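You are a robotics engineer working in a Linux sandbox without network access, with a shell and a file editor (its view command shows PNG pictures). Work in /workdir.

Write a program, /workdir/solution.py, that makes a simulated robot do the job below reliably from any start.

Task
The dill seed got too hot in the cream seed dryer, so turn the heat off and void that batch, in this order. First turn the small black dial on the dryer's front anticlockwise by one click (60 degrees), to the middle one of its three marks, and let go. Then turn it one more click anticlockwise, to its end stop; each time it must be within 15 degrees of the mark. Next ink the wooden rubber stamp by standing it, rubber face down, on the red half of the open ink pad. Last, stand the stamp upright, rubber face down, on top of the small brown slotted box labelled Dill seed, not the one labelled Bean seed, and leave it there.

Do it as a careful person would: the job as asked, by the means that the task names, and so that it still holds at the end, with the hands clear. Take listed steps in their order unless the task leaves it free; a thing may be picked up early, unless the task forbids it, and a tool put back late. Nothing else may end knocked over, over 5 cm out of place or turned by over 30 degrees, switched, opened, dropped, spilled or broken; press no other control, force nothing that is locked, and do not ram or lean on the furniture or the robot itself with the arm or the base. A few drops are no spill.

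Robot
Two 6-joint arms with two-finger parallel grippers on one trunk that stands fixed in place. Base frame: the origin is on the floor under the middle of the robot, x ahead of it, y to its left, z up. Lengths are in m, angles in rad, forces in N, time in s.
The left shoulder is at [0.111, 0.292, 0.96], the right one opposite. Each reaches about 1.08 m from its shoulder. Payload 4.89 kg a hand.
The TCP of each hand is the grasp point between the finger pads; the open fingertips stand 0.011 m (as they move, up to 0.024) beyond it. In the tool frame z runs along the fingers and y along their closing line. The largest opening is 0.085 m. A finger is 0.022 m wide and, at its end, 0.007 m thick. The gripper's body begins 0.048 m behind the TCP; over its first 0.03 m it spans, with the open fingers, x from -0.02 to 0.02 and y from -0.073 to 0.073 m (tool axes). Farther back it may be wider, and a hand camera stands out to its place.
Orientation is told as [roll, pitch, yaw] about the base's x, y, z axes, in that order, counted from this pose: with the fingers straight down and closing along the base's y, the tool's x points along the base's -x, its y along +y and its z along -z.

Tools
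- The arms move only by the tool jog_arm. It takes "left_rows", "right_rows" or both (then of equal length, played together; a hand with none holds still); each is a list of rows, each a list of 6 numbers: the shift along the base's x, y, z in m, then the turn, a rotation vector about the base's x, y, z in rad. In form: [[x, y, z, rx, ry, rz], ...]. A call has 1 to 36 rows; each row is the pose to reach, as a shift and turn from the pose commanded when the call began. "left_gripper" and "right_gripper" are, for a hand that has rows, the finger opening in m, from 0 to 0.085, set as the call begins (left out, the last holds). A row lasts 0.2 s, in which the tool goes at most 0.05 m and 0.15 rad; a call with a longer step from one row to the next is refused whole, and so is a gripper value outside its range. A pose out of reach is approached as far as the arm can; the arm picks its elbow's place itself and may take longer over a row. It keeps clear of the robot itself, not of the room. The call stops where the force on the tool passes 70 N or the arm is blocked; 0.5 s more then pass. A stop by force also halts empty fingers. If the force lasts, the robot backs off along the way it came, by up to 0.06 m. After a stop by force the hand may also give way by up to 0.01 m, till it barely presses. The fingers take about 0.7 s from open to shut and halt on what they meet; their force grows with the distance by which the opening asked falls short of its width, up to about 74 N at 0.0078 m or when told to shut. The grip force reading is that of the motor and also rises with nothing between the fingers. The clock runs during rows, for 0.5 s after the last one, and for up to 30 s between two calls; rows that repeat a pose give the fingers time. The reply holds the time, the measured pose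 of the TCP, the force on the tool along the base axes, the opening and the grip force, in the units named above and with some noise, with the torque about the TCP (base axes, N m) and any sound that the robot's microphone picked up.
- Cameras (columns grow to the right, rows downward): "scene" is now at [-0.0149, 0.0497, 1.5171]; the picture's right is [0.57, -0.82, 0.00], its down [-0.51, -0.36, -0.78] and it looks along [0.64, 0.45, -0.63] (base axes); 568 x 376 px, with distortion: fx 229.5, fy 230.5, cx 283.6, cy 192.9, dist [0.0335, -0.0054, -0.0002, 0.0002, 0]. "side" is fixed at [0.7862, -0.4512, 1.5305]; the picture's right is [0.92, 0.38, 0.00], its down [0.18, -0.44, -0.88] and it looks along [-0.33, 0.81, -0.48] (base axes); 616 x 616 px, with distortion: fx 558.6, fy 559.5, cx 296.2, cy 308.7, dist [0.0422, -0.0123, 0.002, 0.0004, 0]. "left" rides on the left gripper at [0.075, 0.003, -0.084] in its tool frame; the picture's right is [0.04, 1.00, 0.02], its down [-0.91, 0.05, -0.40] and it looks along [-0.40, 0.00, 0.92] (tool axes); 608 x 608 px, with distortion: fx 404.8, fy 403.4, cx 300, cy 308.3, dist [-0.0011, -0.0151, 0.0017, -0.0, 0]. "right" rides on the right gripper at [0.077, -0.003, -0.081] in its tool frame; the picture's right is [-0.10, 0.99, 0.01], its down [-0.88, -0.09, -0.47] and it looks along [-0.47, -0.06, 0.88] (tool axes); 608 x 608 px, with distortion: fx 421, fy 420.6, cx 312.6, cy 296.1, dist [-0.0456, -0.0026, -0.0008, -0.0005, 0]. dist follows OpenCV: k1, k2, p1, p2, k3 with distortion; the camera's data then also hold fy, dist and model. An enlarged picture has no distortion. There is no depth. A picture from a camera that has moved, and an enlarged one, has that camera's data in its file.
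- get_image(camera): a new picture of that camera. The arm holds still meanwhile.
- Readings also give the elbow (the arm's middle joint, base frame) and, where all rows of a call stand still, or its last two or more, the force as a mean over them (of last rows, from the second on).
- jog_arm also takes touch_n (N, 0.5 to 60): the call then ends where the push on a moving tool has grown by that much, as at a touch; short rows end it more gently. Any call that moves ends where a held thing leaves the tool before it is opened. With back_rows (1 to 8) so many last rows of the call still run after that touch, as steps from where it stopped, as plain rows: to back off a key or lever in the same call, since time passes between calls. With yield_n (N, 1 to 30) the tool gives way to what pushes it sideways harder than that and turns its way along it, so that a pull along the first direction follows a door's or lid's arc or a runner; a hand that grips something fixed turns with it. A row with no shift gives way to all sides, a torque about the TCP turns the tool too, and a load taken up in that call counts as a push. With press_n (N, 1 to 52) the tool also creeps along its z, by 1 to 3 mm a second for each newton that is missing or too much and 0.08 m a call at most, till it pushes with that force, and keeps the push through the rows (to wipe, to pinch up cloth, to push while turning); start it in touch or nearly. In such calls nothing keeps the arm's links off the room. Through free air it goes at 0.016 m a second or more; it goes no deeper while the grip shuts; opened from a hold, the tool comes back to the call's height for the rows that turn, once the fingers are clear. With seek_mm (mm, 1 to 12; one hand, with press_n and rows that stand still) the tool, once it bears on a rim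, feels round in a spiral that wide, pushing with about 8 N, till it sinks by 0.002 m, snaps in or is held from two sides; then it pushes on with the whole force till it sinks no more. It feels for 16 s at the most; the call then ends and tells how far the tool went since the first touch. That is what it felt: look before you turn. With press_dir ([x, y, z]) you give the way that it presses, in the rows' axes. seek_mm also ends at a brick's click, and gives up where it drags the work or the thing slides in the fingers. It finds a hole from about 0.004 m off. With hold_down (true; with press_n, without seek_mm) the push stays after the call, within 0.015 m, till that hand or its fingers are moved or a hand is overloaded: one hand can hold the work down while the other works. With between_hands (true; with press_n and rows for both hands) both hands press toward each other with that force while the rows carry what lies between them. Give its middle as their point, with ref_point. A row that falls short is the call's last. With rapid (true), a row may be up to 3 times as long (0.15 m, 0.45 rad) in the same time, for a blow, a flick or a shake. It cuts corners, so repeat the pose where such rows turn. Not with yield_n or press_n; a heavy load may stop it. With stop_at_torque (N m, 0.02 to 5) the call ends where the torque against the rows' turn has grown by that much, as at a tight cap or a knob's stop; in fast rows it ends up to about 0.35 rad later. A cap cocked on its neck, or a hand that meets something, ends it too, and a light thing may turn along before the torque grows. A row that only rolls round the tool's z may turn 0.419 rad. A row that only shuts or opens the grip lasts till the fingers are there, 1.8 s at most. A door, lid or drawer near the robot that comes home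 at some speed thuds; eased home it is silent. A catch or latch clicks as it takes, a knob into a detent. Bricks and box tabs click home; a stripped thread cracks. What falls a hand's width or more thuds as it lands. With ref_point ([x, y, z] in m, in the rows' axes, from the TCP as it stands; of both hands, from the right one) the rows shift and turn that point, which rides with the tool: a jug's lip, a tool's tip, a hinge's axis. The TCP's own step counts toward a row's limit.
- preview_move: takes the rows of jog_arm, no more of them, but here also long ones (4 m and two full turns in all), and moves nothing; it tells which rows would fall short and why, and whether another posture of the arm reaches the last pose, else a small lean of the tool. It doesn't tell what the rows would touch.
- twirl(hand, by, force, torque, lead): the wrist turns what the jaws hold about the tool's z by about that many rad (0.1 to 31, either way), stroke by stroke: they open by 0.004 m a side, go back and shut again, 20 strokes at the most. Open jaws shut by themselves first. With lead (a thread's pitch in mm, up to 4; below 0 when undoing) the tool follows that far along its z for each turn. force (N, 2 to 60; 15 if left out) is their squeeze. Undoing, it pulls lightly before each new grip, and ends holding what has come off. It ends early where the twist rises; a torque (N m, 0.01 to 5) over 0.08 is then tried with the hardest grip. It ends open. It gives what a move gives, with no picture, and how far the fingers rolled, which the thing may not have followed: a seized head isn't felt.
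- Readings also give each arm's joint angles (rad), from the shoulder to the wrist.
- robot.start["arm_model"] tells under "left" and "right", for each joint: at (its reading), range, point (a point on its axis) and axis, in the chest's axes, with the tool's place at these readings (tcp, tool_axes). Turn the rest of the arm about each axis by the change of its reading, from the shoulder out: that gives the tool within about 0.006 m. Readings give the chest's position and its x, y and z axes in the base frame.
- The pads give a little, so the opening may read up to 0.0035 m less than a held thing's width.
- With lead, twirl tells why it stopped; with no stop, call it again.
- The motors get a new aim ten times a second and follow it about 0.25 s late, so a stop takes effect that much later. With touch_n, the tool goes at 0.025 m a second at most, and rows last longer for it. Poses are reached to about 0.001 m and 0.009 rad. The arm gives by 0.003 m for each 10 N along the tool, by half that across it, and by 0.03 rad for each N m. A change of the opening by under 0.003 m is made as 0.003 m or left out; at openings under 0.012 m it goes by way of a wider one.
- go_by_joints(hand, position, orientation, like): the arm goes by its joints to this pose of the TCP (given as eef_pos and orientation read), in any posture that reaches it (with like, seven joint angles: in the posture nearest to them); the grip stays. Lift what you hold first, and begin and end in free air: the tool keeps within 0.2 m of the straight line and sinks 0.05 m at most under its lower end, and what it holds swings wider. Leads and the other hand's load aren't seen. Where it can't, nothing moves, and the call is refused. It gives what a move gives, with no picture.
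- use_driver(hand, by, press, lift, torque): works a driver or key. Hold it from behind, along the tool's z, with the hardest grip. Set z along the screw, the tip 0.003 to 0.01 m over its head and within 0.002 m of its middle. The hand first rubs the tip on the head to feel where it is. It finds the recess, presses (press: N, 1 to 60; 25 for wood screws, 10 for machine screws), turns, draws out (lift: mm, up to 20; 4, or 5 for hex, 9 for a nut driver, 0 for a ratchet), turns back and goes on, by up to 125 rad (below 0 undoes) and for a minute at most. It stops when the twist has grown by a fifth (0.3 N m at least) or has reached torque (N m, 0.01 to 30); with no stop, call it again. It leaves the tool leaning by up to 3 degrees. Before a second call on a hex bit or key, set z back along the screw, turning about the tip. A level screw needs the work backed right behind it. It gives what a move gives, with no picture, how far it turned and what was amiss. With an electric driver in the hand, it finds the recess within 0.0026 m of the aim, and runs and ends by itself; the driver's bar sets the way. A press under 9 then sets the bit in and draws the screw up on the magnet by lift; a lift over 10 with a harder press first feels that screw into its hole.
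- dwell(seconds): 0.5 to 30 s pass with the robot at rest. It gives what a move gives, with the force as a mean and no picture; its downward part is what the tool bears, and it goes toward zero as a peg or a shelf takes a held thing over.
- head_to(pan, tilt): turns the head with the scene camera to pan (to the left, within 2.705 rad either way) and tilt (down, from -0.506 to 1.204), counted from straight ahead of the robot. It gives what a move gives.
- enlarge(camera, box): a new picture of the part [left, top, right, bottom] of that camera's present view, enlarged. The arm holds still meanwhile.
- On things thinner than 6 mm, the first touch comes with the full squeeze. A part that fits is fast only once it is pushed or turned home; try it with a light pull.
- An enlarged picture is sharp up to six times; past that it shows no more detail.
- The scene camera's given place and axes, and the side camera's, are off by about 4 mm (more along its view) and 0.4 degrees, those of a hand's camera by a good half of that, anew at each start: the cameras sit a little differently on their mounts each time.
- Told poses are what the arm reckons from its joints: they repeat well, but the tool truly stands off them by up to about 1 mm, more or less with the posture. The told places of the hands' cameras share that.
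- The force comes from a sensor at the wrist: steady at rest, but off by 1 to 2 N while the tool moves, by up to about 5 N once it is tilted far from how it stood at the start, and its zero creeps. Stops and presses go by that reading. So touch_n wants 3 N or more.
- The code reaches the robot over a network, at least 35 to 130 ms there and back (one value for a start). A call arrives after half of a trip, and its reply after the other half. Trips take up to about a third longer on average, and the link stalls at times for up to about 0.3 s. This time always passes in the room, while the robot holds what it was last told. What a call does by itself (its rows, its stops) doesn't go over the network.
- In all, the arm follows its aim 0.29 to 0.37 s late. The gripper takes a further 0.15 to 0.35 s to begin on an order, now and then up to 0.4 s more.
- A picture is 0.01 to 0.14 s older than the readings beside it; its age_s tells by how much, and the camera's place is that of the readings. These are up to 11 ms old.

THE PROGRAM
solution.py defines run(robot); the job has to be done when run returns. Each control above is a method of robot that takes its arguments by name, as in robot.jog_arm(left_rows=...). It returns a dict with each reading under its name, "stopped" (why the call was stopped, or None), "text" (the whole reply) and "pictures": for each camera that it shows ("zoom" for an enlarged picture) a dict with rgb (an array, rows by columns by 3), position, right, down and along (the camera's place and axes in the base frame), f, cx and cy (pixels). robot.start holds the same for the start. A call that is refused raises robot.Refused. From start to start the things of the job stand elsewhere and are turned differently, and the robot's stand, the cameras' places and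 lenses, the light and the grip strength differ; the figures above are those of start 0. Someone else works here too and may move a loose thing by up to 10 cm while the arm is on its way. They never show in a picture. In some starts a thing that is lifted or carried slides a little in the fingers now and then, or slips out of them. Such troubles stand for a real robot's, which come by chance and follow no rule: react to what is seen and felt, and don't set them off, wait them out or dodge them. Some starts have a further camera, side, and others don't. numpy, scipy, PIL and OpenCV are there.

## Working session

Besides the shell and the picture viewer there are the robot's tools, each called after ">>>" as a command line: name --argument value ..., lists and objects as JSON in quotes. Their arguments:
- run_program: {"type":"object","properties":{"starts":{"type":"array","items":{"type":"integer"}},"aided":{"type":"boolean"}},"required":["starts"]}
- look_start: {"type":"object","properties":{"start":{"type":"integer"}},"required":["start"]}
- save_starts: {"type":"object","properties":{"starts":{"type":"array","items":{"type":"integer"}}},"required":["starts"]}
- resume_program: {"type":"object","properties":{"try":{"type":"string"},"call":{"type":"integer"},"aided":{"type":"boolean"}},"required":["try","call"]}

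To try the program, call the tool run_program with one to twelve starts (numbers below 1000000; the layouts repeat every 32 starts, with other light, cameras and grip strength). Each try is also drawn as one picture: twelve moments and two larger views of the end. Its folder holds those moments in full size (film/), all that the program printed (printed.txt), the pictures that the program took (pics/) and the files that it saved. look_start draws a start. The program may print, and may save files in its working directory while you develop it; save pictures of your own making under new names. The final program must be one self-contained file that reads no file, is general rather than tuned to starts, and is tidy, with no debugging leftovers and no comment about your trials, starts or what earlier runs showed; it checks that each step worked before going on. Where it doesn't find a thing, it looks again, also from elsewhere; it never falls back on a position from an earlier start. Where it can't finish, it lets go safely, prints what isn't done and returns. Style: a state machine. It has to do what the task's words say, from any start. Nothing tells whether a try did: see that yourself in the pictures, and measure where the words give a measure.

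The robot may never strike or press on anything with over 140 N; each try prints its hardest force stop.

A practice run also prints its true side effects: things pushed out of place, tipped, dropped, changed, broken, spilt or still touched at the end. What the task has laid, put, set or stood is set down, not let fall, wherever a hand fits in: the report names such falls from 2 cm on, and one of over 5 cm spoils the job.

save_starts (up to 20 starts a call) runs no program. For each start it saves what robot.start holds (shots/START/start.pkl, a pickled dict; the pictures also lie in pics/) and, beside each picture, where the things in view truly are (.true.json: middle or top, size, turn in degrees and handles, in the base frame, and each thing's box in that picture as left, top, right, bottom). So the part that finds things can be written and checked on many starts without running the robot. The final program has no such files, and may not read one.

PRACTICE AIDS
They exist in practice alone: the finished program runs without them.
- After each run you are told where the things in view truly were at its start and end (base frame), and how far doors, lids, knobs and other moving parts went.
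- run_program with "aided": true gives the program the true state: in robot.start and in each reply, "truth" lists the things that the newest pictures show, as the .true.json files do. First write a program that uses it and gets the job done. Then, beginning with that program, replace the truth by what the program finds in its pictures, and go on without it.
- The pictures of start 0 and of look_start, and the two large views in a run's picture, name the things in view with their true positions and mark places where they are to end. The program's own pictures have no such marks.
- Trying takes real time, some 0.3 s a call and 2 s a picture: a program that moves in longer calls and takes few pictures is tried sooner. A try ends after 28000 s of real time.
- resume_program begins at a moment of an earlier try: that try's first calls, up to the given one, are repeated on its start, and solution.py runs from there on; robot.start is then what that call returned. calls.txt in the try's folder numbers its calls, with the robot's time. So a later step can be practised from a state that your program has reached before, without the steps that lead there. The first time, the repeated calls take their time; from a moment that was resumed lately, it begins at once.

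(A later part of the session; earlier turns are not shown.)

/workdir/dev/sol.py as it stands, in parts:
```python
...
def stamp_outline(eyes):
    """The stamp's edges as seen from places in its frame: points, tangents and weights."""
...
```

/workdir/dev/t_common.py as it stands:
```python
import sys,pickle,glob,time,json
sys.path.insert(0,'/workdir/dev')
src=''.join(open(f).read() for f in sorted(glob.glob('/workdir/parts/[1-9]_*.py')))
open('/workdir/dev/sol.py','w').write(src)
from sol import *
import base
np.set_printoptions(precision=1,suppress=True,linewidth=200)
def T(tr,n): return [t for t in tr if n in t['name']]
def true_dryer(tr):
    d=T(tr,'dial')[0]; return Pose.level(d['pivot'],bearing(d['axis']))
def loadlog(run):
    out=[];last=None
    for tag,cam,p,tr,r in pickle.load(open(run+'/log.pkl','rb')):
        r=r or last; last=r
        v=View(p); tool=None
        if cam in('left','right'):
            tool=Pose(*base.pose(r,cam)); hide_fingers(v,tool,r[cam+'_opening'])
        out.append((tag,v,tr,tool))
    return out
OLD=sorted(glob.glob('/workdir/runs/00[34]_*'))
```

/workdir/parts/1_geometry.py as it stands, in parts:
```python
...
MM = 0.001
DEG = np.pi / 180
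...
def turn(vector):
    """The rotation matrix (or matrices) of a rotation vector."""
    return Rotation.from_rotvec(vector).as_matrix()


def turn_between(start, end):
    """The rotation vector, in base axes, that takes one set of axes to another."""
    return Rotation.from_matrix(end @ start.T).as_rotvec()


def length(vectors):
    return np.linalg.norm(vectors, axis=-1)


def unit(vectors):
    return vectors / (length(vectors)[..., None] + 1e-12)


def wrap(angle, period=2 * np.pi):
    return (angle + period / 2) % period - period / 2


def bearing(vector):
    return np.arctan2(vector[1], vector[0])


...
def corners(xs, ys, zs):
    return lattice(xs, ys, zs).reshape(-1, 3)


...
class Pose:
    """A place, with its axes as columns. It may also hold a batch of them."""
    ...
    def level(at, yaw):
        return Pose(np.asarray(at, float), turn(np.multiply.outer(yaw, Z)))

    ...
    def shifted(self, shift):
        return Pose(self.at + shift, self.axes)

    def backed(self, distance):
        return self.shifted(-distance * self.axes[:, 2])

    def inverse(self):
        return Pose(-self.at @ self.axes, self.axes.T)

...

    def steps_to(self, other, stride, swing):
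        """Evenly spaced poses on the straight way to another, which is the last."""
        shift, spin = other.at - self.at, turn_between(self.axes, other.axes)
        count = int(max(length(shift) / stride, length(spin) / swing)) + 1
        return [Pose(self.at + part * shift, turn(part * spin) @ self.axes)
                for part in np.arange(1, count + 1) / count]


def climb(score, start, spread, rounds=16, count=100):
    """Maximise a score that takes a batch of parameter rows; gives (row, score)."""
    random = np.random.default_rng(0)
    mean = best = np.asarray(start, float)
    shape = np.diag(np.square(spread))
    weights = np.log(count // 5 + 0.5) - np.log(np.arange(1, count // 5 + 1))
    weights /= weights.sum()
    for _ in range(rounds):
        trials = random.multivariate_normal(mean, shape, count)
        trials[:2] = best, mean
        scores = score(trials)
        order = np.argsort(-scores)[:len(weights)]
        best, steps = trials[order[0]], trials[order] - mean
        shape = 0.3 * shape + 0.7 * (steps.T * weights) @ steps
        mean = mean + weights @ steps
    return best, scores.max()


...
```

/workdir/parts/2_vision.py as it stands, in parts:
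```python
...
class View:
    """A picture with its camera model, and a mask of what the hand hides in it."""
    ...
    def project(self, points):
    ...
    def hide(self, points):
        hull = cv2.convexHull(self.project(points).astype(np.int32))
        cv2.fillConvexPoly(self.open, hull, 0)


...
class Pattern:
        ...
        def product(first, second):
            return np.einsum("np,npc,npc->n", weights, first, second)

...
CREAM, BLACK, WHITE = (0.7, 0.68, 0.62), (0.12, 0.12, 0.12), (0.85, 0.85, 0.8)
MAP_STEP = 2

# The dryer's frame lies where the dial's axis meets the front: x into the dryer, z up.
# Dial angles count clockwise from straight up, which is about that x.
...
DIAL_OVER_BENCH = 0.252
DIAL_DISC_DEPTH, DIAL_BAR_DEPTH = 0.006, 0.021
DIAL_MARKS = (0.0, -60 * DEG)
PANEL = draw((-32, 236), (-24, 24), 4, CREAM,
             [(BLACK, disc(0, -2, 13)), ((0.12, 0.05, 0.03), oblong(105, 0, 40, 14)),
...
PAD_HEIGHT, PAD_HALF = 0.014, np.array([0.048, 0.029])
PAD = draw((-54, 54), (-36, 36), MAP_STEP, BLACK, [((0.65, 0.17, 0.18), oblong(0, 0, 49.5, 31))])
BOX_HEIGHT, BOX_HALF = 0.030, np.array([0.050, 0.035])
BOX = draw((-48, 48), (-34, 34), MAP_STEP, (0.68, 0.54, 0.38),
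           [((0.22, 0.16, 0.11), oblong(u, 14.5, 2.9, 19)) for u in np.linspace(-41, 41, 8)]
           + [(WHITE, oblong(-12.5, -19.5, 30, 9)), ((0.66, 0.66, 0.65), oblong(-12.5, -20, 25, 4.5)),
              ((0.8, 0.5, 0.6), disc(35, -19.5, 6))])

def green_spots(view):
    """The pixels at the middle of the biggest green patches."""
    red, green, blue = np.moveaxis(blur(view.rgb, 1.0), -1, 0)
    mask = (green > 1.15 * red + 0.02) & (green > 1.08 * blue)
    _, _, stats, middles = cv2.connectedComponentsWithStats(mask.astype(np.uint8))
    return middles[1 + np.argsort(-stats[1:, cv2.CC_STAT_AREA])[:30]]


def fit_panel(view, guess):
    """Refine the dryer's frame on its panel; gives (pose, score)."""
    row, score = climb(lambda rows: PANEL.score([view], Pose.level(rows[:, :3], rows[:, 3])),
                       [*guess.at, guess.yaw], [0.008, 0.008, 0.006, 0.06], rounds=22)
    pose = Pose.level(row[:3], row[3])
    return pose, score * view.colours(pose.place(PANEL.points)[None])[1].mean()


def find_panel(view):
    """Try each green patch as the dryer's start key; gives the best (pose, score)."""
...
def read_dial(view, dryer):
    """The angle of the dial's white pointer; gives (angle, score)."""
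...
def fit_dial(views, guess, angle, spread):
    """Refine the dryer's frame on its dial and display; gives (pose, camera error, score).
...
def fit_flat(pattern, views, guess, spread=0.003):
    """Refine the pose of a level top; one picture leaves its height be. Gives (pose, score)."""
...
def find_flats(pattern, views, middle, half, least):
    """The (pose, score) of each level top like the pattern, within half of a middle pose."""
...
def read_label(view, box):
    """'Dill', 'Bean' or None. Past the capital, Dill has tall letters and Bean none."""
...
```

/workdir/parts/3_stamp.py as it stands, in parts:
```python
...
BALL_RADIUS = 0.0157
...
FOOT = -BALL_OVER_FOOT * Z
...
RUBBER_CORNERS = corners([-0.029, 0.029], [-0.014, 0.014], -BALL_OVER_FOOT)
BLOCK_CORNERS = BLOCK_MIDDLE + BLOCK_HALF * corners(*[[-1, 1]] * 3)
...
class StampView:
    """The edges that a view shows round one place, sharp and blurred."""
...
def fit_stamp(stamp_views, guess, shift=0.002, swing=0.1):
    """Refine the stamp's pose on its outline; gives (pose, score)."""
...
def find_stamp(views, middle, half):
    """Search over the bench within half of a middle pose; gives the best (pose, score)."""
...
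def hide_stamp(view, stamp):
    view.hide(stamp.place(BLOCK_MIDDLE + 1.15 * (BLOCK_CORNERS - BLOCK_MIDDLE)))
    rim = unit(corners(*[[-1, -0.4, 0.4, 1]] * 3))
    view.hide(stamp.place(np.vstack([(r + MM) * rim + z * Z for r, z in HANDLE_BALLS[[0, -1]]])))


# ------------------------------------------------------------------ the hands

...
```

```bash
cd /workdir && python3 - <<'E'
import re
s=open('parts/1_geometry.py').read()
a=s.index('    def steps_to'); b=s.index('def climb')
s=s[:a].rstrip()+'\n\n\n'+s[b:]
open('parts/1_geometry.py','w').write(s.rstrip()+'\n\n\n')
s=open('parts/3_stamp.py').read()
a=s.index('# ------------------------------------------------------------------ the hands')
open('parts/3_stamp.py','w').write(s[:a].rstrip()+'\n\n\n')
s=open('parts/2_vision.py').read()
open('parts/2_vision.py','w').write(s.rstrip()+'\n\n\n')
E
cat > parts/4_arm.py <<'E'
# ------------------------------------------------------------------ the arms

DOWN = np.diag([-1.0, 1.0, -1.0])
WIDE_OPEN = 0.085
LINK_RADIUS = 0.075
HAND_BALLS = np.array([[0, 0, -0.09, 0.05], [0, 0, -0.13, 0.053], [0, 0, -0.18, 0.06],
                       [0, 0, -0.24, LINK_RADIUS], [0.08, 0, -0.1, 0.036],
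                       [-0.045, 0, -0.105, 0.034]])  # x, y, z and radius, with a margin


class Setback(Exception):
    """A step didn't work out; the text tells what was seen or felt."""


def tool_axes(orientation):
    return Rotation.from_euler("xyz", orientation).as_matrix() @ DOWN


def orientation_of(axes):
    return Rotation.from_matrix(axes @ DOWN).as_euler("xyz")


def glide(start, goals, stride, swing):
    """Evenly spaced tool poses through the goals. The yaw never wraps, so nor does the wrist."""
    poses = []
    for here, there in zip([start, *goals], goals):
        first, last = orientation_of(here.axes), orientation_of(there.axes)
        count = int(max(length(there.at - here.at) / stride, abs(last - first).sum() / swing)) + 1
        poses += [Pose(here.at + part * (there.at - here.at), tool_axes(first + part * (last - first)))
                  for part in np.arange(1, count + 1) / count]
    return poses


def fingertip_reach(opening):
    """How far the fingertips stand beyond the TCP."""
    return np.interp(opening, [0, 0.03, 0.05, 0.07, 0.085], [0.0245, 0.023, 0.0205, 0.016, 0.011])


def hide_fingers(view, tool, opening):
    tip, gap = fingertip_reach(opening), opening / 2
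    for side in (-1, 1):
        pad = corners([-0.014, 0.014], [gap - 0.002, gap + 0.016], [tip + 0.002, tip - 0.04])
        link = np.vstack([corners([-0.021, 0.021], [gap - 0.001, gap + 0.034], tip - 0.04),
                          corners([-0.021, 0.021], [0.008, 0.07], -0.075)])
        view.hide(tool.place(pad * [1, side, 1]))
        view.hide(tool.place(link * [1, side, 1]))
    view.hide(tool.place(corners([-0.02, 0.02], [-0.04, 0.04], [-0.046, -0.08])))


def hand_balls(opening):
    """Balls that cover the hand, in its frame: rows of x, y, z and radius."""
    tip, gap = fingertip_reach(opening), opening / 2
    finger = np.array([[0.011, gap, tip, 0.004], [0.011, gap + 0.007, tip, 0.004],
                       [0.008, gap + 0.008, tip - 0.02, 0.011], [0.008, gap + 0.016, tip - 0.045, 0.02],
                       [0.008, 0.055, -0.06, 0.024]])
    return np.vstack([HAND_BALLS] + [finger * [x, y, 1, 1] for x in (-1, 1) for y in (-1, 1)])


class Room:
    """What the arms keep clear of, as blocks that are given by two opposite corners."""

    # These count from the bench's top under the dial, in the dryer's axes.
    FIXTURES = {"bench": ((-0.2, -1.6, -0.2), (0.5, 0.5, 0)),
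                "dryer": ((0, -0.27, 0), (0.3, 0.06, 0.287)),
                "dryer's handle": ((-0.04, -0.25, 0.06), (0, -0.22, 0.17)),
                "low machines": ((0.075, -0.8, 0), (0.4, -0.27, 0.07)),
                "tall machines": ((0.04, -1.6, 0), (0.4, -0.82, 0.25)),
                "shelf": ((0.17, -1.6, 0.45), (0.5, 0.5, 1.2)),
                "wall": ((0.35, -1.6, 0), (0.5, 0.5, 1.2))}

    def __init__(self, bench, pad=None, boxes=()):
        self.blocks = [(bench, *block) for block in self.FIXTURES.values()]
        self.blocks += [(box, (*-BOX_HALF, -BOX_HEIGHT), (*BOX_HALF, 0)) for box in boxes]
        if pad is not None:
            self.blocks.append((pad, (*-PAD_HALF, -PAD_HEIGHT), (*PAD_HALF, 0)))

    def gaps(self, points):
        """The distance of each point from the nearest block."""
        gaps = np.inf
        for frame, low, high in self.blocks:
            local = frame.local(points)
            gaps = np.minimum(gaps, length(local - np.clip(local, low, high)))
        return gaps

    def fits_hand(self, tools, opening):
        balls = hand_balls(opening)
        return (self.gaps(np.array([tool.place(balls[:, :3]) for tool in tools])) > balls[:, 3]).all()


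class Linkage:
    """An arm's joints, from the model that the robot gives of itself."""

    def __init__(self, readings, side):
        model = readings["arm_model"][side]
        chest = Pose(np.array(readings["chest position"]), np.array(readings["chest axes"]).T)
        self.used = length(np.array(model["axis"])) > 0
        self.zero, self.limits, points, axes = (np.array(model[key])[self.used]
                                                for key in ("at", "range", "point", "axis"))
        self.points, self.axes = chest.place(points), unit(axes @ chest.axes.T)
        self.tool = chest @ Pose(np.array(model["tcp"]), np.array(model["tool_axes"]).T)

    def forward(self, angles):
        """The tool's pose, and a point on each joint's axis and that axis."""
        link, points, axes = Pose(np.zeros(3), np.eye(3)), [], []
        for point, axis, spin in zip(self.points, self.axes, turn(self.axes * (angles - self.zero)[:, None])):
            points.append(link.place(point))
            axes.append(link.axes @ axis)
            link = link @ Pose(point - spin @ point, spin)
        return link @ self.tool, np.array(points), np.array(axes)

    def solve(self, angles, goal):
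        """The nearest angles for a pose; None if it is out of reach or near a limit or a dead point."""
        for _ in range(15):
            tool, points, axes = self.forward(angles)
            miss = np.concatenate([goal.at - tool.at, 0.3 * turn_between(tool.axes, goal.axes)])
            jacobian = np.hstack([np.cross(axes, tool.at - points), 0.3 * axes]).T
            if length(miss) < MM:
                free = (abs(angles - self.limits.mean(1)) < np.ptp(self.limits, axis=1) / 2 - 0.12).all()
                return angles if free and np.linalg.svd(jacobian)[1][-1] > 0.035 else None
            change = np.linalg.lstsq(jacobian, miss, rcond=1e-3)[0]
            angles = angles + change * min(1, 0.4 / abs(change).max())
        return None


class Arm:
    """One arm with its hand and camera."""

    ROWS = 34

    def __init__(self, robot, side):
        self.robot, self.side, self.readings = robot, side, robot.start
        self.linkage = Linkage(robot.start, side)
        self.rest = Pose(np.array([0.38, 0.55 if side == "left" else -0.55, 1.3]), DOWN)

    def reading(self, name):
        return np.array(self.readings[f"{self.side}_{name}"], float)

    @property
    def tool(self):
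        return Pose(self.reading("eef_pos"), tool_axes(self.reading("orientation")))

    @property
    def opening(self):
        return float(self.reading("opening"))

    def can_pass(self, goals, room, opening=WIDE_OPEN):
        """Whether the arm reaches all the way through these poses and stays clear of the room."""
        poses = glide(self.tool, goals, 0.04, 0.3)
        if not room.fits_hand(poses, opening):
            return False
        angles = self.reading("joint angles")[self.linkage.used]
        for pose in poses:
            angles = self.linkage.solve(angles, pose)
            if angles is None:
                return False
            joints = self.linkage.forward(angles)[1][2:5]
            if room.gaps(np.linspace(joints[:-1], joints[1:], 6)).min() < LINK_RADIUS:
                return False
        return True

    def follow(self, poses, opening=None, **options):
        """Play the poses as rows and let the arm settle; gives why it was stopped, or None."""
        if opening is not None:
            options[f"{self.side}_gripper"] = opening
        for first in range(0, len(poses), self.ROWS):
            tool = self.tool
            rows = [np.concatenate([pose.at - tool.at, turn_between(tool.axes, pose.axes)]).tolist()
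                    for pose in poses[first:first + self.ROWS]]
            self.readings = self.robot.jog_arm(**{f"{self.side}_rows": rows + rows[-1:] * 2}, **options)
            if self.readings["stopped"]:
                return self.readings["stopped"]
        return None

    def move(self, *goals, stride=0.04, swing=0.13, **options):
        """Move through free air; any stop or shortfall is a setback."""
        stopped = self.follow(glide(self.tool, goals, stride, swing), **options)
        if stopped or length(self.tool.at - goals[-1].at) > 0.006:
            raise Setback(f"the {self.side} arm didn't get there ({stopped or 'it fell short'})")

    def feel_toward(self, goal, stride, **options):
        """Move slowly till the hand touches something or arrives; gives whether it touched."""
        return bool(self.follow(glide(self.tool, [goal], stride, 0.05), touch_n=4, **options))

    def set_opening(self, opening):
        self.follow([self.tool], opening)

    def look(self):
        return self.view_of(self.robot.get_image(camera=self.side)["pictures"][self.side])

    def look_closer(self, view, points):
        """An enlarged picture of some points in the present view, or None if it lacks them."""
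        picture = enlarge(self.robot, self.side, view, points)
        return picture and self.view_of(picture)

    def view_of(self, picture):
        view = View(picture)
        hide_fingers(view, self.tool, self.opening)
        return view


def enlarge(robot, camera, view, points):
    pixels = view.project(points)
    low, high = pixels.min(0), pixels.max(0)
    if (low < 0).any() or (high >= view.size).any():
        return None
    box = np.clip([low - 8, high + 8], 0, view.size - 1).astype(int)
    return robot.enlarge(camera=camera, box=box.ravel().tolist())["pictures"]["zoom"]


E
cat > parts/5_plan.py <<'E'
# ------------------------------------------------------------------ planning the stamp's way

AROUND_BALL, ON_BALL = 0.052, 0.020  # openings
APPROACH = 0.05
CARRY_HEIGHT = BOX_HEIGHT + 0.015


def strain(axes, bench):
    """How far a tool's attitude is from upright, with its camera toward the robot."""
    lean = np.arccos(np.clip(-axes[2, 2], -1, 1))
    return (lean / (25 * DEG)) ** 2 + (wrap(bearing(axes[:, 1]) - bench.yaw - np.pi / 2) / (80 * DEG)) ** 2


def grips(stamp):
    """Each (tool pose, cost) that takes the ball with the closing line square to the handle."""
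    heading = bearing(stamp.axes[:, 2]) if stamp.tilt > 0.01 else stamp.yaw
    handle = turn(heading * Z) @ turn(stamp.tilt * Y)
    for lean, spin in itertools.product(range(-75, 76, 15), range(0, 360, 15)):
        tool = Pose(stamp.at, handle @ tool_axes([0, lean * DEG, spin * DEG]))
        yield from ((tool.backed(0.006), 0), (tool.backed(0.012), 1), (tool.backed(0.016), 2.5))


def stands(top):
    """Each (stamp pose, cost) that stands it lengthwise in the middle of a top."""
    for about, askew in itertools.product((0, 180), (0, -12, 12)):
        yield Pose.level(top.at - FOOT, top.yaw + (about + askew) * DEG), abs(askew) / 20


def carry_path(start, end, held, bench):
    """Tool poses that lift the stamp just clear of the boxes and bring it over its stand."""
    underside = np.vstack([RUBBER_CORNERS, BLOCK_CORNERS, 0.022 * np.eye(3), -0.022 * np.eye(3)])
    poses = []
    for tool in [start] + glide(start, [end], 0.04, 0.25):
        lowest = (tool @ held).place(underside)[:, 2].min()
        poses.append(tool.shifted((bench.at[2] + CARRY_HEIGHT - lowest) * Z))
    return poses


def approach_path(grip):
    return [grip.backed(APPROACH).shifted(0.05 * Z), grip.backed(APPROACH)]


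def plan_pick(arms, stamp, top, bench, room):
    """The easiest (arm, tool pose) to take the stamp with and stand it on a top, or None.

    The first arm is preferred.
    """
    options = []
    for grip, grip_cost in grips(stamp):
        if grip.axes[2, 2] < -0.25 and room.fits_hand([grip], AROUND_BALL):
            held = grip.inverse() @ stamp
            for stand, stand_cost in stands(top):
                end = stand @ held.inverse()
                cost = grip_cost + stand_cost + strain(grip.axes, bench) + strain(end.axes, bench)
                options += [(cost + 2 * rank, arm, grip, end, held) for rank, arm in enumerate(arms)]
    for _, arm, grip, end, held in sorted(options, key=lambda option: option[0])[:2000]:
        if room.fits_hand([end, end.backed(APPROACH)], AROUND_BALL):
            way = [*approach_path(grip), grip, *carry_path(grip, end, held, bench), end, end.backed(APPROACH)]
            if arm.can_pass(way, room, AROUND_BALL):
                return arm, grip
    return None


def plan_carry(arm, held, top, bench, room):
    """The easiest (path, last tool pose) that stands the held stamp on a top."""
    ends = [(stand @ held.inverse(), cost) for stand, cost in stands(top)]
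    ends.sort(key=lambda end: end[1] + strain(end[0].axes, bench)
              + length(turn_between(arm.tool.axes, end[0].axes)) / 2)
    for end, _ in ends:
        path = carry_path(arm.tool, end, held, bench)
        if arm.can_pass([*path, end, end.backed(APPROACH)], room, arm.opening):
            return path, end
    raise Setback("there is no free way to stand the stamp as it is held")


E
cat > parts/6_job.py <<'E'
# ------------------------------------------------------------------ the job

class Step(enum.Enum):
    """What the task asks for, in its order."""
    FIRST_CLICK = "turn the dial to its middle mark"
    SECOND_CLICK = "turn the dial to its end stop"
    INK = "ink the stamp on the pad"
    VOID = "stand the stamp on the Dill seed box"


class State(enum.Enum):
    """Each state is the method of Job with its name, which gives the next state."""
    FIND_DRYER = enum.auto()
    MEASURE_DIAL = enum.auto()
    CHECK_DIAL = enum.auto()
    TURN_DIAL = enum.auto()
    SURVEY_BENCH = enum.auto()
    CHECK_STAMP = enum.auto()
    PICK_STAMP = enum.auto()
    CARRY_STAMP = enum.auto()
    CHECK_HOVER = enum.auto()
    FIND_TARGET = enum.auto()
    STAND_STAMP = enum.auto()
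    RECOVER = enum.auto()
    WITHDRAW = enum.auto()
    END = enum.auto()


class Job:
    MARKS = {Step.FIRST_CLICK: 0.0, Step.SECOND_CLICK: -60 * DEG}
    MOST_SETBACKS, MOST_STATES = 14, 160

    def __init__(self, robot):
        self.robot = robot
        self.arms = [Arm(robot, "left"), Arm(robot, "right")]  # the first is at work
        self.todo = list(Step)
        self.dryer = self.dial_angle = self.slant = self.camera_error = None
        self.pad = self.dill_box = self.stamp = None
        self.other_boxes = []
        self.held = None  # the stamp's pose in the tool's frame, while it is in the hand

    def run(self):
        state, setbacks = State.FIND_DRYER, 0
        for count in itertools.count():
            try:
                following = getattr(self, state.name.lower())()
            except (Setback, self.robot.Refused) as setback:
                print(f"Setback in {state.name}: {setback}")
                setbacks += 1
                following = State.END if state is State.WITHDRAW else State.RECOVER
            if following is State.END:
                break
            worn_out = setbacks > self.MOST_SETBACKS or count > self.MOST_STATES
            state = State.WITHDRAW if worn_out else following
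        print("Not done: " + "; ".join(step.value for step in self.todo) if self.todo else "The job is done.")

    # -------------------------------------------------------------- states: the dial

    def find_dryer(self):
        for view in self.head_views():
            dryer, score = find_panel(view)
            if score > 0.6:
                self.dryer = dryer
                return State.MEASURE_DIAL
        print("The dryer is nowhere to be seen.")
        return State.WITHDRAW

    def measure_dial(self):
        looks = self.choose_dial_arm()
        self.arm.move(looks[0], opening=WIDE_OPEN)
        views = [self.arm.look()]
        dryer, score = fit_panel(views[0], self.dryer)
        if score < 0.5:
            dryer, score = find_panel(views[0])
        if score < 0.5:
            raise Setback("the hand's camera doesn't see the dryer's panel")
        self.dryer = dryer
        for pose in self.dial_looks()[1:]:
            self.arm.move(pose)
            views.append(self.arm.look())
        self.dryer, self.camera_error, _ = fit_dial(views, self.dryer, None, 0.002)
        angle = self.pointer_in(views[-1])
        self.dryer, self.camera_error, score = fit_dial(views, self.dryer, angle, 0.0007)
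        if score < 0.55:
            raise Setback("the pictures don't agree on where the dial is")
        return State.CHECK_DIAL

    def check_dial(self):
        self.dial_angle = self.pointer_in(self.arm.look())
        if abs(self.dial_angle - self.MARKS[self.todo[0]]) < 10 * DEG:
            self.tick_off()
        if self.todo[0] in self.MARKS:
            return State.TURN_DIAL
        self.park(self.arm)
        return State.SURVEY_BENCH

    def turn_dial(self):
        start, mark = self.dial_angle, self.MARKS[self.todo[0]]
        self.arm.move(self.at_dial(start, 0.03), opening=0.025)
        if self.arm.feel_toward(self.at_dial(start), 0.004):
            raise Setback("the fingers met something on the way round the dial")
        self.arm.set_opening(0.003)
        if not 0.004 < self.arm.opening < 0.011:
            raise Setback("the fingers didn't close on the dial's bar")
        angles = np.linspace(start, mark, int(abs(mark - start) / (4 * DEG)) + 2)
        stopped = self.arm.follow([self.at_dial(angle) for angle in angles], touch_n=25)
        self.arm.set_opening(0.03)
        self.arm.move(self.arm.tool.backed(0.04), stride=0.015, opening=WIDE_OPEN)
        if stopped:
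            raise Setback("the dial pushed back")
        return State.CHECK_DIAL

    # -------------------------------------------------------------- states: the stamp

    def survey_bench(self):
        middle, half = self.bench @ Pose.level([-0.04, -0.45, 0], 0), np.array([0.2, 0.55])
        self.pad = self.dill_box = None
        self.other_boxes, views = [], []
        for pose in self.survey_looks():
            if not self.take_arm([pose]):
                continue
            self.arm.move(pose, opening=WIDE_OPEN)
            views.append(self.arm.look())
            self.spot_boxes(views[-1], middle, half)
            if self.pad is None:
                self.spot_pad(views[-1], middle, half)
            if len(views) >= 3 and self.pad and self.dill_box:
                stamp, score = find_stamp(views[-3:], middle, half)
                if score > STAMP_SEEN:
                    self.stamp = stamp
                    return State.CHECK_STAMP
        raise Setback("the stamp, the ink pad and the Dill seed box are not all to be seen")

    def check_stamp(self):
        views = self.look_round_stamp()
        stamp, score = find_stamp(views, self.on_bench(self.stamp.at), np.array([0.14, 0.14]))
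        if score < STAMP_SEEN:
            raise Setback("the stamp is not where it was last seen")
        moved, self.stamp = length(stamp.at - self.stamp.at), settled(stamp)
        if moved > 0.06:
            return State.CHECK_STAMP
        if length((self.stamp.at - self.target.at)[:2]) < 0.06:
            if not self.refit_target(views):
                raise Setback("the top under the stamp is not where it was")
            if stands_on(self.stamp, self.target, PAD_HALF if self.inking else BOX_HALF):
                self.tick_off()
        return State.PICK_STAMP if self.todo else State.WITHDRAW

    def pick_stamp(self):
        plan = plan_pick(self.arms, self.stamp, self.target, self.bench, self.room)
        if plan is None:
            raise Setback("there is no free way to take the stamp and stand it")
        arm, grip = plan
        self.work_with(arm)
        arm.move(*approach_path(grip), opening=AROUND_BALL)
        if not self.stamp_in_place():
            return State.CHECK_STAMP
        if arm.feel_toward(grip, 0.004):
            if length(arm.tool.at - grip.at) > 0.005:
                raise Setback("the fingers met something on the way round the ball")
            arm.move(arm.tool.shifted(0.003 * Z))
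        if not self.stamp_in_place():
            self.let_go()
            return State.CHECK_STAMP
        arm.set_opening(ON_BALL)
        if abs(arm.opening - 2 * BALL_RADIUS) > 0.005:
            raise Setback("the fingers didn't close on the ball")
        self.held = arm.tool.inverse() @ self.stamp
        return State.CARRY_STAMP

    def carry_stamp(self):
        """Go one leg of the way, so that a slide in the fingers is seen in good time."""
        path, _ = plan_carry(self.arm, self.held, self.target, self.bench, self.room)
        leg = [pose for pose in path if length((pose.at - path[0].at)[:2]) < 0.13]
        self.arm.follow(glide(self.arm.tool, leg, 0.01, 0.08))
        return State.CHECK_HOVER

    def check_hover(self):
        view = self.look_at_load()
        if view is None:
            return State.CHECK_STAMP
        if length((self.stamp.at - self.target.at)[:2]) > 0.03:
            return State.CARRY_STAMP
        if not self.refit_target([view]):
            return State.FIND_TARGET
        _, end = plan_carry(self.arm, self.held, self.target, self.bench, self.room)
        tool = self.arm.tool
        aligned = length((end.at - tool.at)[:2]) < 0.008 and length(turn_between(tool.axes, end.axes)) < 0.2
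        return State.STAND_STAMP if aligned else State.CARRY_STAMP

    def find_target(self):
        """The top has been moved: look round for it, from higher and higher."""
        middle, half, start = self.on_bench(self.target.at), np.array([0.16, 0.16]), self.arm.tool
        spot = self.spot_pad if self.inking else self.spot_boxes
        for rise, yaw in itertools.product((0, 0.08, 0.16), (0, -1.1, 1.1)):
            pose = Pose(start.at + rise * Z, turn(yaw * Z) @ start.axes)
            if self.arm.can_pass([pose], self.room, AROUND_BALL):
                self.arm.follow(glide(self.arm.tool, [pose], 0.015, 0.12))
                view = self.look_at_load()
                if view is None:
                    return State.CHECK_STAMP
                hide_stamp(view, self.stamp)
                if spot(view, middle, half):
                    return State.CARRY_STAMP
        raise Setback("the top for the stamp is not to be seen")

    def stand_stamp(self):
        path, end = plan_carry(self.arm, self.held, self.target, self.bench, self.room)
        self.arm.follow(glide(self.arm.tool, path, 0.008, 0.05))
        touched = self.has_load() and self.arm.feel_toward(end.shifted(-0.016 * Z), 0.0015)
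        if self.look_at_load() is None:
            return State.CHECK_STAMP
        foot = self.target.local(self.stamp.place(FOOT))
        if not touched or self.stamp.tilt > 9 * DEG or length(foot) > 0.012:
            return State.CARRY_STAMP
        self.let_go()
        return State.CHECK_STAMP

    # -------------------------------------------------------------- states: backing out

    def recover(self):
        self.withdraw()
        if not self.todo:
            return State.END
        return State.FIND_DRYER if self.todo[0] in self.MARKS else State.SURVEY_BENCH

    def withdraw(self):
        if self.has_load():
            foot = self.bench.local((self.arm.tool @ self.held).place(FOOT))
            self.arm.feel_toward(self.arm.tool.shifted(-(foot[2] + 0.015) * Z), 0.002)
        if self.arm.opening < WIDE_OPEN - 0.01:
            self.let_go()
        self.park(self.arm)
        return State.END

    # -------------------------------------------------------------- what is known

    @property
    def arm(self):
        return self.arms[0]

    @property
    def bench(self):
        return self.dryer.shifted(-DIAL_OVER_BENCH * Z)

    @property
    def room(self):
        return Room(self.bench, self.pad, self.other_boxes + ([self.dill_box] if self.dill_box else []))

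    @property
    def inking(self):
        return self.todo[0] is Step.INK

    @property
    def target(self):
        return self.pad if self.inking else self.dill_box

    def on_bench(self, place):
        return Pose(np.array([*place[:2], self.bench.at[2]]), self.bench.axes)

    def tick_off(self):
        print(f"Done: {self.todo.pop(0).value}.")

    # -------------------------------------------------------------- moving

    def park(self, arm):
        if length(arm.tool.at - arm.rest.at) < 0.01:
            return
        if self.dryer is not None:
            rise = self.dryer.at[2] + 0.04 - arm.tool.at[2]
            if rise > 0:
                arm.follow(glide(arm.tool, [arm.tool.shifted(self.dryer.axes @ [-0.05, 0, rise])], 0.04, 0.13))
        arm.move(arm.rest, opening=WIDE_OPEN)

    def work_with(self, arm):
        self.arms.sort(key=lambda other: other is not arm)
        self.park(self.arms[1])

    def take_arm(self, goals):
        """Put an arm to work that can pass through the goals; gives whether there is one."""
        for arm in self.arms:
            if arm.can_pass(goals, self.room):
                self.work_with(arm)
                return True
        return False

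    def let_go(self):
        self.held = None
        self.arm.set_opening(AROUND_BALL)
        self.arm.move(self.arm.tool.backed(APPROACH), stride=0.012)

    def has_load(self):
        return self.held is not None and self.arm.opening > ON_BALL + 0.002

    def at_dial(self, angle, back=0.0, slant=None):
        """The tool's pose with a corner of each pad on the dial's bar, or backed off from there."""
        axes = self.dryer.axes @ turn(angle * X) @ tool_axes([0, (slant or self.slant) - np.pi / 2, 0])
        return Pose(self.dryer.place([-0.008, 0, 0]) - axes @ [-0.011, 0, 0.024 + back], axes)

    def choose_dial_arm(self):
        for self.slant in np.array([45, 35, 25]) * DEG:
            if self.take_arm(self.dial_looks() + [self.at_dial(a * DEG) for a in range(60, -61, -20)]):
                return self.dial_looks()
        raise Setback("neither arm reaches the dial")

    # -------------------------------------------------------------- looking

    def head_views(self):
        """Pictures from the head: as it stands, then with the hands elsewhere, then all round."""
        def look():
            return View(self.robot.get_image(camera="scene")["pictures"]["scene"])

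        yield look()
        for rise in (0, 0.15):
            for arm in self.arms:
                arm.move(arm.rest.shifted(rise * (Z - X / 2)))
            yield look()
        for pan in (0, 0.8, -0.8, 1.6, -1.6):
            self.robot.head_to(pan=pan, tilt=0.55)
            yield look()

    def dial_looks(self):
        return [self.at_dial(0, 0.1, 50 * DEG)] + [self.at_dial(angle * DEG, 0.045) for angle in (-20, 25, 60)]

    def looking_at(self, place, distance, orientation):
        return Pose(place, self.bench.axes @ tool_axes(np.multiply(orientation, DEG))).backed(distance)

    def survey_looks(self):
        """Poses over the bench: first beside the dryer, then farther out and from other sides."""
        looks = [(-0.35, 0), (-0.52, 0), (-0.69, 0), (-0.86, 0), (-0.6, 50), (-0.45, -50),
                 (-0.3, 40), (-0.18, 0), (-0.03, 0)]
        return [self.looking_at(self.bench.place([-0.07, y, 0]), 0.29, (0, -14, yaw)) for y, yaw in looks]

    def look_round_stamp(self):
        """Pictures of the stamp's last known place from three sides."""
        place, views = self.on_bench(self.stamp.at).at + 0.05 * Z, []
        for orientation in ((0, 0, 0), (-14, -12, -25), (14, -12, 25), (0, -25, 0), (-12, -30, 0),
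                            (12, -30, 0), (0, -40, 0)):
            pose = self.looking_at(place, 0.15, orientation)
            if len(views) < 3 and self.arm.can_pass([pose], self.room):
                self.arm.move(pose, opening=WIDE_OPEN)
                views.append(self.arm.look())
        if len(views) < 2:
            raise Setback("the hand can't get a good look at the stamp")
        return views

    def pointer_in(self, view):
        angle, score = read_dial(view, self.dryer.shifted(-view.camera.axes @ self.camera_error))
        if score < 0.6 or abs(angle) > 80 * DEG:
            raise Setback("the dial's pointer can't be read")
        return angle

    def spot_pad(self, view, middle, half):
        found = find_flats(PAD, [view], middle.shifted(PAD_HEIGHT * Z), half, TOP_SEEN)
        if found:
            self.pad = found[0][0]
        return bool(found)

    def spot_boxes(self, view, middle, half):
        """Note the boxes in a view by their labels; gives whether the Dill seed box is one."""
        seen = False
        for box, _ in find_flats(BOX, [view], middle.shifted(BOX_HEIGHT * Z), half, TOP_SEEN):
            closer = self.arm.look_closer(view, box.place(LABEL_CORNERS))
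            if closer and self.held:
                hide_stamp(closer, self.stamp)
            name = closer and read_label(closer, box)
            if name == "Dill":
                self.dill_box, seen = box, True
            elif name:
                self.other_boxes = [box]
        return seen

    def refit_target(self, views):
        """Measure the target again near its known place; gives whether it is still there."""
        for view in views:
            hide_stamp(view, self.stamp)
        top, score = fit_flat(PAD if self.inking else BOX, views, self.target)
        if score > TOP_SEEN and self.inking:
            self.pad = top
        elif score > TOP_SEEN:
            self.dill_box = top
        return score > TOP_SEEN

    def stamp_in_place(self):
        stamp, score = fit_stamp([StampView(self.arm.look(), self.stamp.at)], self.stamp, swing=0.03)
        return score > STAMP_SEEN and length(stamp.at - self.stamp.at) < 0.008

    def look_at_load(self):
        """See how the stamp sits in the fingers; gives the view, or None if it has slipped out."""
        self.stamp = self.arm.tool @ self.held
        if not self.has_load():
            print("The stamp has left the fingers.")
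            self.let_go()
            return None
        view = self.arm.look()
        self.stamp = track_stamp(view, self.stamp, self.arm.tool)
        self.held = self.arm.tool.inverse() @ self.stamp
        return view


def run(robot):
    Job(robot).run()
E
cat >> parts/3_stamp.py <<'E'
STAMP_SEEN = 0.33


def settled(stamp):
    """A stamp at rest that looks nearly upright is upright."""
    return Pose.level(stamp.at, stamp.yaw) if stamp.tilt < 8 * DEG else stamp


def stands_on(stamp, top, half):
    rubber = top.local(stamp.place(RUBBER_CORNERS))
    return stamp.tilt < 8 * DEG and (abs(rubber) < [*half, 0.009]).all()


def track_stamp(view, expected, tool):
    return fit_stamp([StampView(view, expected.at)], expected)[0]


E
python3 - <<'E'
s=open('/workdir/parts/2_vision.py').read()
s=s.replace("DIAL_MARKS = (0.0, -60 * DEG)\n","")
s=s.replace("MAP_STEP = 2\n","MAP_STEP = 2\nTOP_SEEN = 0.72\n")
s=s.replace("\n\ndef green_spots","LABEL_CORNERS = corners([-0.043, 0.018], [-0.029, -0.010], 0)\n\n\ndef green_spots",1).replace("6))])\n\nLABEL","6))])\nLABEL")
open('/workdir/parts/2_vision.py','w').write(s)
E
grep -n -B3 -A3 LABEL_CORNERS parts/2_vision.py
cat > dev/t_hand.py <<'E'
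from t_common import *
for run in OLD:
    L=loadlog(run); print(run)
    held=None
    for tag,v,tr,tool in L:
        if not T(tr,'stamp'): continue
        st=T(tr,'stamp')[0]
        ball=np.array(st['handles'][0]); ax=unit(ball-st['centre']); ball=ball+0.0015*ax
        if tag in('over0.05','around'):
            g=Pose.level(ball+[0.002,-0.002,0],st['yaw']*DEG+0.03); t=time.time()
            p,s=fit_stamp([StampView(v,g.at)],g,swing=0.03)
            if tag=='around': held=tool.inverse()@Pose.level(ball,st['yaw']*DEG)
        elif tag in('lift','carry','down'):
            g=tool@held; t=time.time()
            p,s=fit_stamp([StampView(v,g.at)],g)
        else: continue
        print('  ',tag,round(s,2),(p.at-ball)@tool.axes*1000,'tilt',round(p.tilt/DEG),st['tilt'],'yaw',round(wrap(p.yaw/DEG-st['yaw'],180)),end=';')
        if tag=='down': print()
E
cd dev && OMP_NUM_THREADS=1 python3 t_hand.py
```

```text
122-           [((0.22, 0.16, 0.11), oblong(u, 14.5, 2.9, 19)) for u in np.linspace(-41, 41, 8)]
123-           + [(WHITE, oblong(-12.5, -19.5, 30, 9)), ((0.66, 0.66, 0.65), oblong(-12.5, -20, 25, 4.5)),
124-              ((0.8, 0.5, 0.6), disc(35, -19.5, 6))])
125:LABEL_CORNERS = corners([-0.043, 0.018], [-0.029, -0.010], 0)
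126-
127-
128-def green_spots(view):
/workdir/runs/003_start14
   over0.05 0.53 [ 3.1  0.4 -4.5] tilt 1 0 yaw 0;   around 0.55 [ 2.2  0.5 -3.1] tilt 2 0 yaw 0;   lift 0.57 [ 1.7  0.6 -3.7] tilt 2 1 yaw 1;   carry 0.59 [ 2.9  1.3 -3.4] tilt 2 1 yaw 0;   carry 0.58 [ 1.   1.1 -2.7] tilt 2 1 yaw 0;   down 0.58 [ 2.5  0.4 -5. ] tilt 1 0 yaw 1;
   over0.05 0.64 [ 0.4 -0.3 -1.9] tilt 2 0 yaw -2;   around 0.61 [ 0.7  0.9 -1.5] tilt 0 0 yaw -1;   lift 0.57 [-0.5  1.  -1.2] tilt 1 0 yaw -1;   carry 0.53 [-5.   1.5  6.4] tilt 3 1 yaw -2;   carry 0.53 [-4.7  3.4  2.7] tilt 5 1 yaw -2;   down 0.48 [-2.1  1.2 -0.1] tilt 5 0 yaw 0;
/workdir/runs/003_start16
   over0.05 0.64 [-1.1 -1.   1.2] tilt 5 0 yaw 0;   around 0.61 [-2.6 -0.4  4.6] tilt 1 0 yaw 0;   lift 0.62 [-4.3  0.1  5.3] tilt 3 1 yaw -1;   carry 0.64 [-2.4 -0.2  1.9] tilt 2 1 yaw -1;   carry 0.6 [-2.1 -0.6  2. ] tilt 0 1 yaw 0;   down 0.58 [-0.5 -0.2  0.2] tilt 6 1 yaw -2;
   over0.05 0.59 [-8.4  1.   9.7] tilt 4 0 yaw -1;   around 0.58 [-3.5  0.3  4.7] tilt 1 0 yaw 0;   lift 0.59 [-4.7 -0.7  3.9] tilt 1 0 yaw 0;   carry 0.5 [-1.1 -0.2  1.2] tilt 2 0 yaw -4;   carry 0.55 [ 1.1  0.2 -1.2] tilt 4 0 yaw -1;   down 0.51 [ 1.1 -0.3 -0.8] tilt 4 0 yaw -3;
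/workdir/runs/003_start5
   over0.05 0.55 [-1.1  0.7  1.5] tilt 2 0 yaw -2;   around 0.6 [-2.  1.  2.] tilt 2 0 yaw 0;   lift 0.49 [-3.7  0.7  6.5] tilt 3 0 yaw 2;   carry 0.62 [1.  1.1 0.5] tilt 4 3 yaw -2;   carry 0.61 [-1.8  0.1  3.6] tilt 2 3 yaw -1;   down 0.58 [-1.5 -0.1  4.5] tilt 4 3 yaw -1;
   over0.05 0.64 [-3.5  0.   4.5] tilt 1 0 yaw 1;   around 0.66 [-4.3  0.8  3.8] tilt 1 0 yaw 0;   lift 0.62 [-6.7  0.4 10.3] tilt 2 1 yaw 0;   carry 0.46 [-1.3 -0.2  1.1] tilt 6 13 yaw 8;   carry 0.42 [-0.  -0.3  1.1] tilt 6 14 yaw 9;   down 0.43 [-3.3 -0.   3.9] tilt 8 14 yaw 8;
/workdir/runs/004_start0
   over0.05 0.55 [ 0.4 -1.9 -0.5] tilt 2 0 yaw 0;   around 0.55 [-0.2 -1.5 -0.1] tilt 1 0 yaw -1;   lift 0.55 [ 0.1 -1.8  0.2] tilt 2 0 yaw -1;   carry 0.61 [-0.4 -1.6  0.5] tilt 1 1 yaw 0;   carry 0.63 [ 0.5 -1.2 -0.3] tilt 1 0 yaw 0;   down 0.61 [ 0.4 -1.4 -0.4] tilt 2 0 yaw -1;
   over0.05 0.63 [-2.6 -2.4  2.4] tilt 1 0 yaw -3;   around 0.65 [-1.1 -1.6  0.9] tilt 0 0 yaw -4;   lift 0.64 [-0.3 -1.4  1. ] tilt 2 0 yaw 0;   carry 0.55 [-1.6 -2.3  2.5] tilt 6 0 yaw -1;   carry 0.56 [-0.6 -1.9  1. ] tilt 7 0 yaw 0;   down 0.58 [-0.6 -2.4  1.9] tilt 6 0 yaw -1;
/workdir/runs/004_start1
/workdir/runs/004_start2
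   over0.05 0.56 [ 0.6 -1.   0.4] tilt 2 0 yaw 1;   around 0.6 [-0.6 -1.2  1.9] tilt 1 0 yaw 0;   lift 0.58 [-0.4 -0.9  1. ] tilt 3 0 yaw -1;   carry 0.69 [ 1.1 -0.4  0.9] tilt 4 0 yaw 0;   carry 0.67 [ 1.1 -1.3  1.1] tilt 3 0 yaw 0;   down 0.65 [ 1.1 -0.3  0.2] tilt 5 0 yaw 0;
   over0.05 0.6 [-5.4 -1.7  7.7] tilt 2 0 yaw -1;   around 0.62 [-3.  -0.3  4. ] tilt 1 0 yaw 0;   lift 0.59 [-2.  -0.4  3.3] tilt 1 1 yaw 0;   carry 0.57 [-0.6 -0.   1.2] tilt 2 1 yaw 0;   carry 0.55 [0.1 0.2 1.5] tilt 3 0 yaw -1;   down 0.54 [-1.4 -0.6  2.6] tilt 1 0 yaw -1;
/workdir/runs/004_start3
   over0.05 0.61 [-1.8  0.1  2.8] tilt 0 0 yaw 5;   around 0.66 [-2.7  0.3  4.3] tilt 0 0 yaw 4;   lift 0.64 [1.8 0.2 0.7] tilt 5 1 yaw -1;   carry 0.69 [-0.5 -0.3  1.4] tilt 2 1 yaw 0;   carry 0.68 [-0.8 -0.2  1.3] tilt 2 0 yaw 0;   down 0.6 [ 1.3 -0.3  0.8] tilt 5 0 yaw 0;
   over0.05 0.62 [-2.   0.8  4.6] tilt 0 0 yaw 1;   around 0.67 [-2.   0.2  4.6] tilt 1 0 yaw 1;   lift 0.64 [-4.2 -0.2  6.5] tilt 0 1 yaw 1;   carry 0.53 [ 1.4 -1.2 -1.3] tilt 2 1 yaw 2;   carry 0.5 [ 0.2 -0.2 -0.7] tilt 2 1 yaw 1;   down 0.48 [-3.  -0.8  6. ] tilt 1 1 yaw 4;
/workdir/runs/004_start4
   over0.05 0.58 [-2.5 -0.9  3.5] tilt 3 0 yaw 0;   around 0.66 [-2.7 -1.   3.7] tilt 2 0 yaw 0;   lift 0.56 [-0.7 -1.3  2.3] tilt 9 0 yaw 1;   carry 0.43 [ 28.    7.9 -74. ] tilt 20 89 yaw 0;   carry 0.48 [ 28.4   8.9 -78.8] tilt 24 89 yaw -5;   down 0.56 [ 37.7   1.7 -30.6] tilt 20 89 yaw 5;
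   over0.05 0.39 [ 1.6 -0.1 -3.4] tilt 7 89 yaw 3;   around 0.42 [ 1.9 -0.3 -3.3] tilt 7 89 yaw 5;   lift 0.33 [-29.4  12.  -18.2] tilt 21 0 yaw 74;   carry 0.4 [135.5 241.  -29.7] tilt 7 0 yaw 34;   carry 0.38 [133.3 237.1 -25.4] tilt 13 0 yaw 39;   down 0.38 [130.  240.1  13.1] tilt 26 0 yaw 34;
/workdir/runs/004_start6
   over0.05 0.64 [-3.7 -2.6  4.2] tilt 4 0 yaw -1;   around 0.63 [-4.6 -2.8  5.7] tilt 1 0 yaw 0;   lift 0.58 [-5.2 -2.5  6.5] tilt 5 0 yaw -1;   carry 0.68 [-4.9 -1.2  5.9] tilt 1 1 yaw 0;   carry 0.67 [-3.7 -2.2  3.9] tilt 2 1 yaw -1;   down 0.66 [-3.6 -2.2  4.7] tilt 2 0 yaw 0;
   over0.05 0.61 [-7.1 -2.4  6.2] tilt 3 0 yaw 1;   around 0.69 [-4.3 -2.3  5.2] tilt 1 0 yaw 2;   lift 0.63 [-1.6 -2.   4.2] tilt 2 0 yaw -1;   carry 0.53 [-1.4 -0.8  3.1] tilt 3 1 yaw -1;   carry 0.53 [-2.  -1.   3.4] tilt 3 1 yaw -2;   down 0.49 [-0.6 -1.7  2.3] tilt 4 0 yaw -1;
/workdir/runs/004_start7
   over0.05 0.47 [-4.9 -0.9  4.6] tilt 2 0 yaw -1;   around 0.52 [-0.7  0.2 -0. ] tilt 1 0 yaw 4;   lift 0.56 [-0.5 -0.4 -0.6] tilt 2 1 yaw 0;   carry 0.56 [-0.4  0.1 -1.1] tilt 2 0 yaw 1;   carry 0.56 [-0.6 -0.1 -0.9] tilt 2 1 yaw 1;   down 0.59 [-0.2 -0.3 -1. ] tilt 2 1 yaw 1;
   over0.05 0.59 [-1.7 -0.3 -0.6] tilt 0 0 yaw 1;   around 0.66 [-0.8 -0.2 -1.1] tilt 2 0 yaw 0;   lift 0.53 [-0.2 -0.4 -0.3] tilt 1 0 yaw 2;   carry 0.55 [-0.5  0.4 -0.5] tilt 1 0 yaw 1;   carry 0.55 [-1.3  0.1 -0.8] tilt 2 0 yaw 2;   down 0.57 [ 1.1  0.5 -1.7] tilt 8 0 yaw -1;
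/workdir/runs/004_start8
   over0.05 0.63 [-0.8  0.7  3. ] tilt 5 0 yaw 2;   around 0.61 [0.3 0.6 2.6] tilt 3 0 yaw 1;   lift 0.53 [-7.3  1.  11. ] tilt 2 1 yaw 0;   carry 0.68 [-1.8  0.9  5.1] tilt 2 1 yaw -1;   carry 0.68 [-1.9  0.8  4.5] tilt 2 1 yaw -1;   down 0.66 [-1.5  0.4  6. ] tilt 2 1 yaw -1;
   over0.05 0.61 [-5.3 -0.4  8.3] tilt 3 0 yaw -2;   around 0.61 [-2.2  0.2  7. ] tilt 1 0 yaw 0;   lift 0.61 [-2.2  0.5  5.4] tilt 2 0 yaw 0;   carry 0.5 [-1.9  1.3  6.7] tilt 6 0 yaw 0;   carry 0.49 [-2.2  0.8  7.3] tilt 6 0 yaw 0;   down 0.52 [0.2 0.2 2.4] tilt 6 0 yaw 0;
/workdir/runs/004_start9
```

```bash
cd /workdir && cat >> dev/t_common.py <<'E'

def overlay(v,poses,size=400,reach=0.06,centre=None):
    p0=poses[0]; c=p0.place([0,0,-0.028]) if centre is None else centre
    r=reach/length(c-v.camera.at)*v.focal[0]; o=v.project(c)-r; k=size/(2*r)
    im=cv2.warpAffine((np.clip(v.rgb*(0.6+0.4*v.open[...,None])*1.15,0,1)*255).astype(np.uint8),np.array([[k,0,-k*o[0]],[0,k,-k*o[1]]],float),(size,size),flags=cv2.INTER_CUBIC)
    for p,col in zip(poses,[(0,255,0),(0,80,255),(255,0,255)]):
        pts,tg,w=stamp_outline(p.local(v.camera.at)[None])
        for u,ww in zip((v.project(p.place(pts[0]))-o)*k,w[0]):
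            if ww>0.05: cv2.circle(im,(int(round(u[0]*8)),int(round(u[1]*8))),10 if ww>0.5 else 6,col,-1,cv2.LINE_AA,3)
    return im
def sheet(ims,out,cols=4):
    ims=list(ims)
    while len(ims)%cols: ims.append(np.zeros_like(ims[0]))
    cv2.imwrite(out,np.vstack([np.hstack(ims[i:i+cols]) for i in range(0,len(ims),cols)])[...,::-1])
E
cat > dev/t_hand2.py <<'E'
from t_common import *
ims=[]
for run,idx in [('003_start5',[0,3,5,6]),('004_start8',[0,2,3,5]),('004_start6',[0,1,3,5])]:
    L=[l for l in loadlog('/workdir/runs/'+run) if l[0] in('lift','carry','down')]
    for i in idx:
        tag,v,tr,tool=L[i]; st=T(tr,'stamp')[0]
        ball=np.array(st['handles'][0]); ax=unit(ball-st['centre']); ball=ball+0.0015*ax
        g=Pose(ball,turn(unit(np.cross(Z,ax))*st['tilt']*DEG)@turn(st['yaw']*DEG*Z))
        p,s=fit_stamp([StampView(v,g.at)],g); print(run,tag,round(s,2),(p.at-ball)@tool.axes*1000,round(p.tilt/DEG),st['tilt'],tool.local(ball)*1000)
        ims.append(overlay(v,[p],450))
sheet(ims,'/workdir/pics/m2.png')
E
cd dev && OMP_NUM_THREADS=1 python3 t_hand2.py
```

```text
003_start5 lift 0.5 [-1.3  0.2  3.5] 5 0 [-0.1  0.2 -0. ]
003_start5 down 0.58 [-1.1  0.1  4. ] 4 3 [-0.1  0.2 -0.7]
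003_start5 carry 0.48 [-0.3 -0.4  0.4] 7 13 [-0.4  0.6 -7.6]
003_start5 carry 0.42 [-0.3 -0.2  1.4] 6 14 [-0.7  0.7 -7.7]
004_start8 lift 0.54 [-3.8  0.   7.6] 1 1 [-0.2 -0.1  1.5]
004_start8 carry 0.67 [-1.   1.   3.6] 2 1 [ 0.6 -0.8  1.4]
004_start8 down 0.66 [-0.8  0.6  5.4] 2 1 [-0.1 -0.2  0.9]
004_start8 carry 0.5 [-1.8  1.3  6.6] 7 0 [ 0.2 -0.3  0.6]
004_start6 lift 0.58 [-5.5 -2.5  6.8] 5 0 [-0.   0.1 -0.5]
004_start6 carry 0.68 [-3.1 -2.   4.2] 1 1 [-0.4  0.   0.4]
004_start6 down 0.66 [-5.  -2.4  6. ] 1 0 [ 0.1  0.4 -0.7]
004_start6 carry 0.5 [-1.6 -0.8  3.1] 6 1 [-0.1 -0.8  0.7]
```

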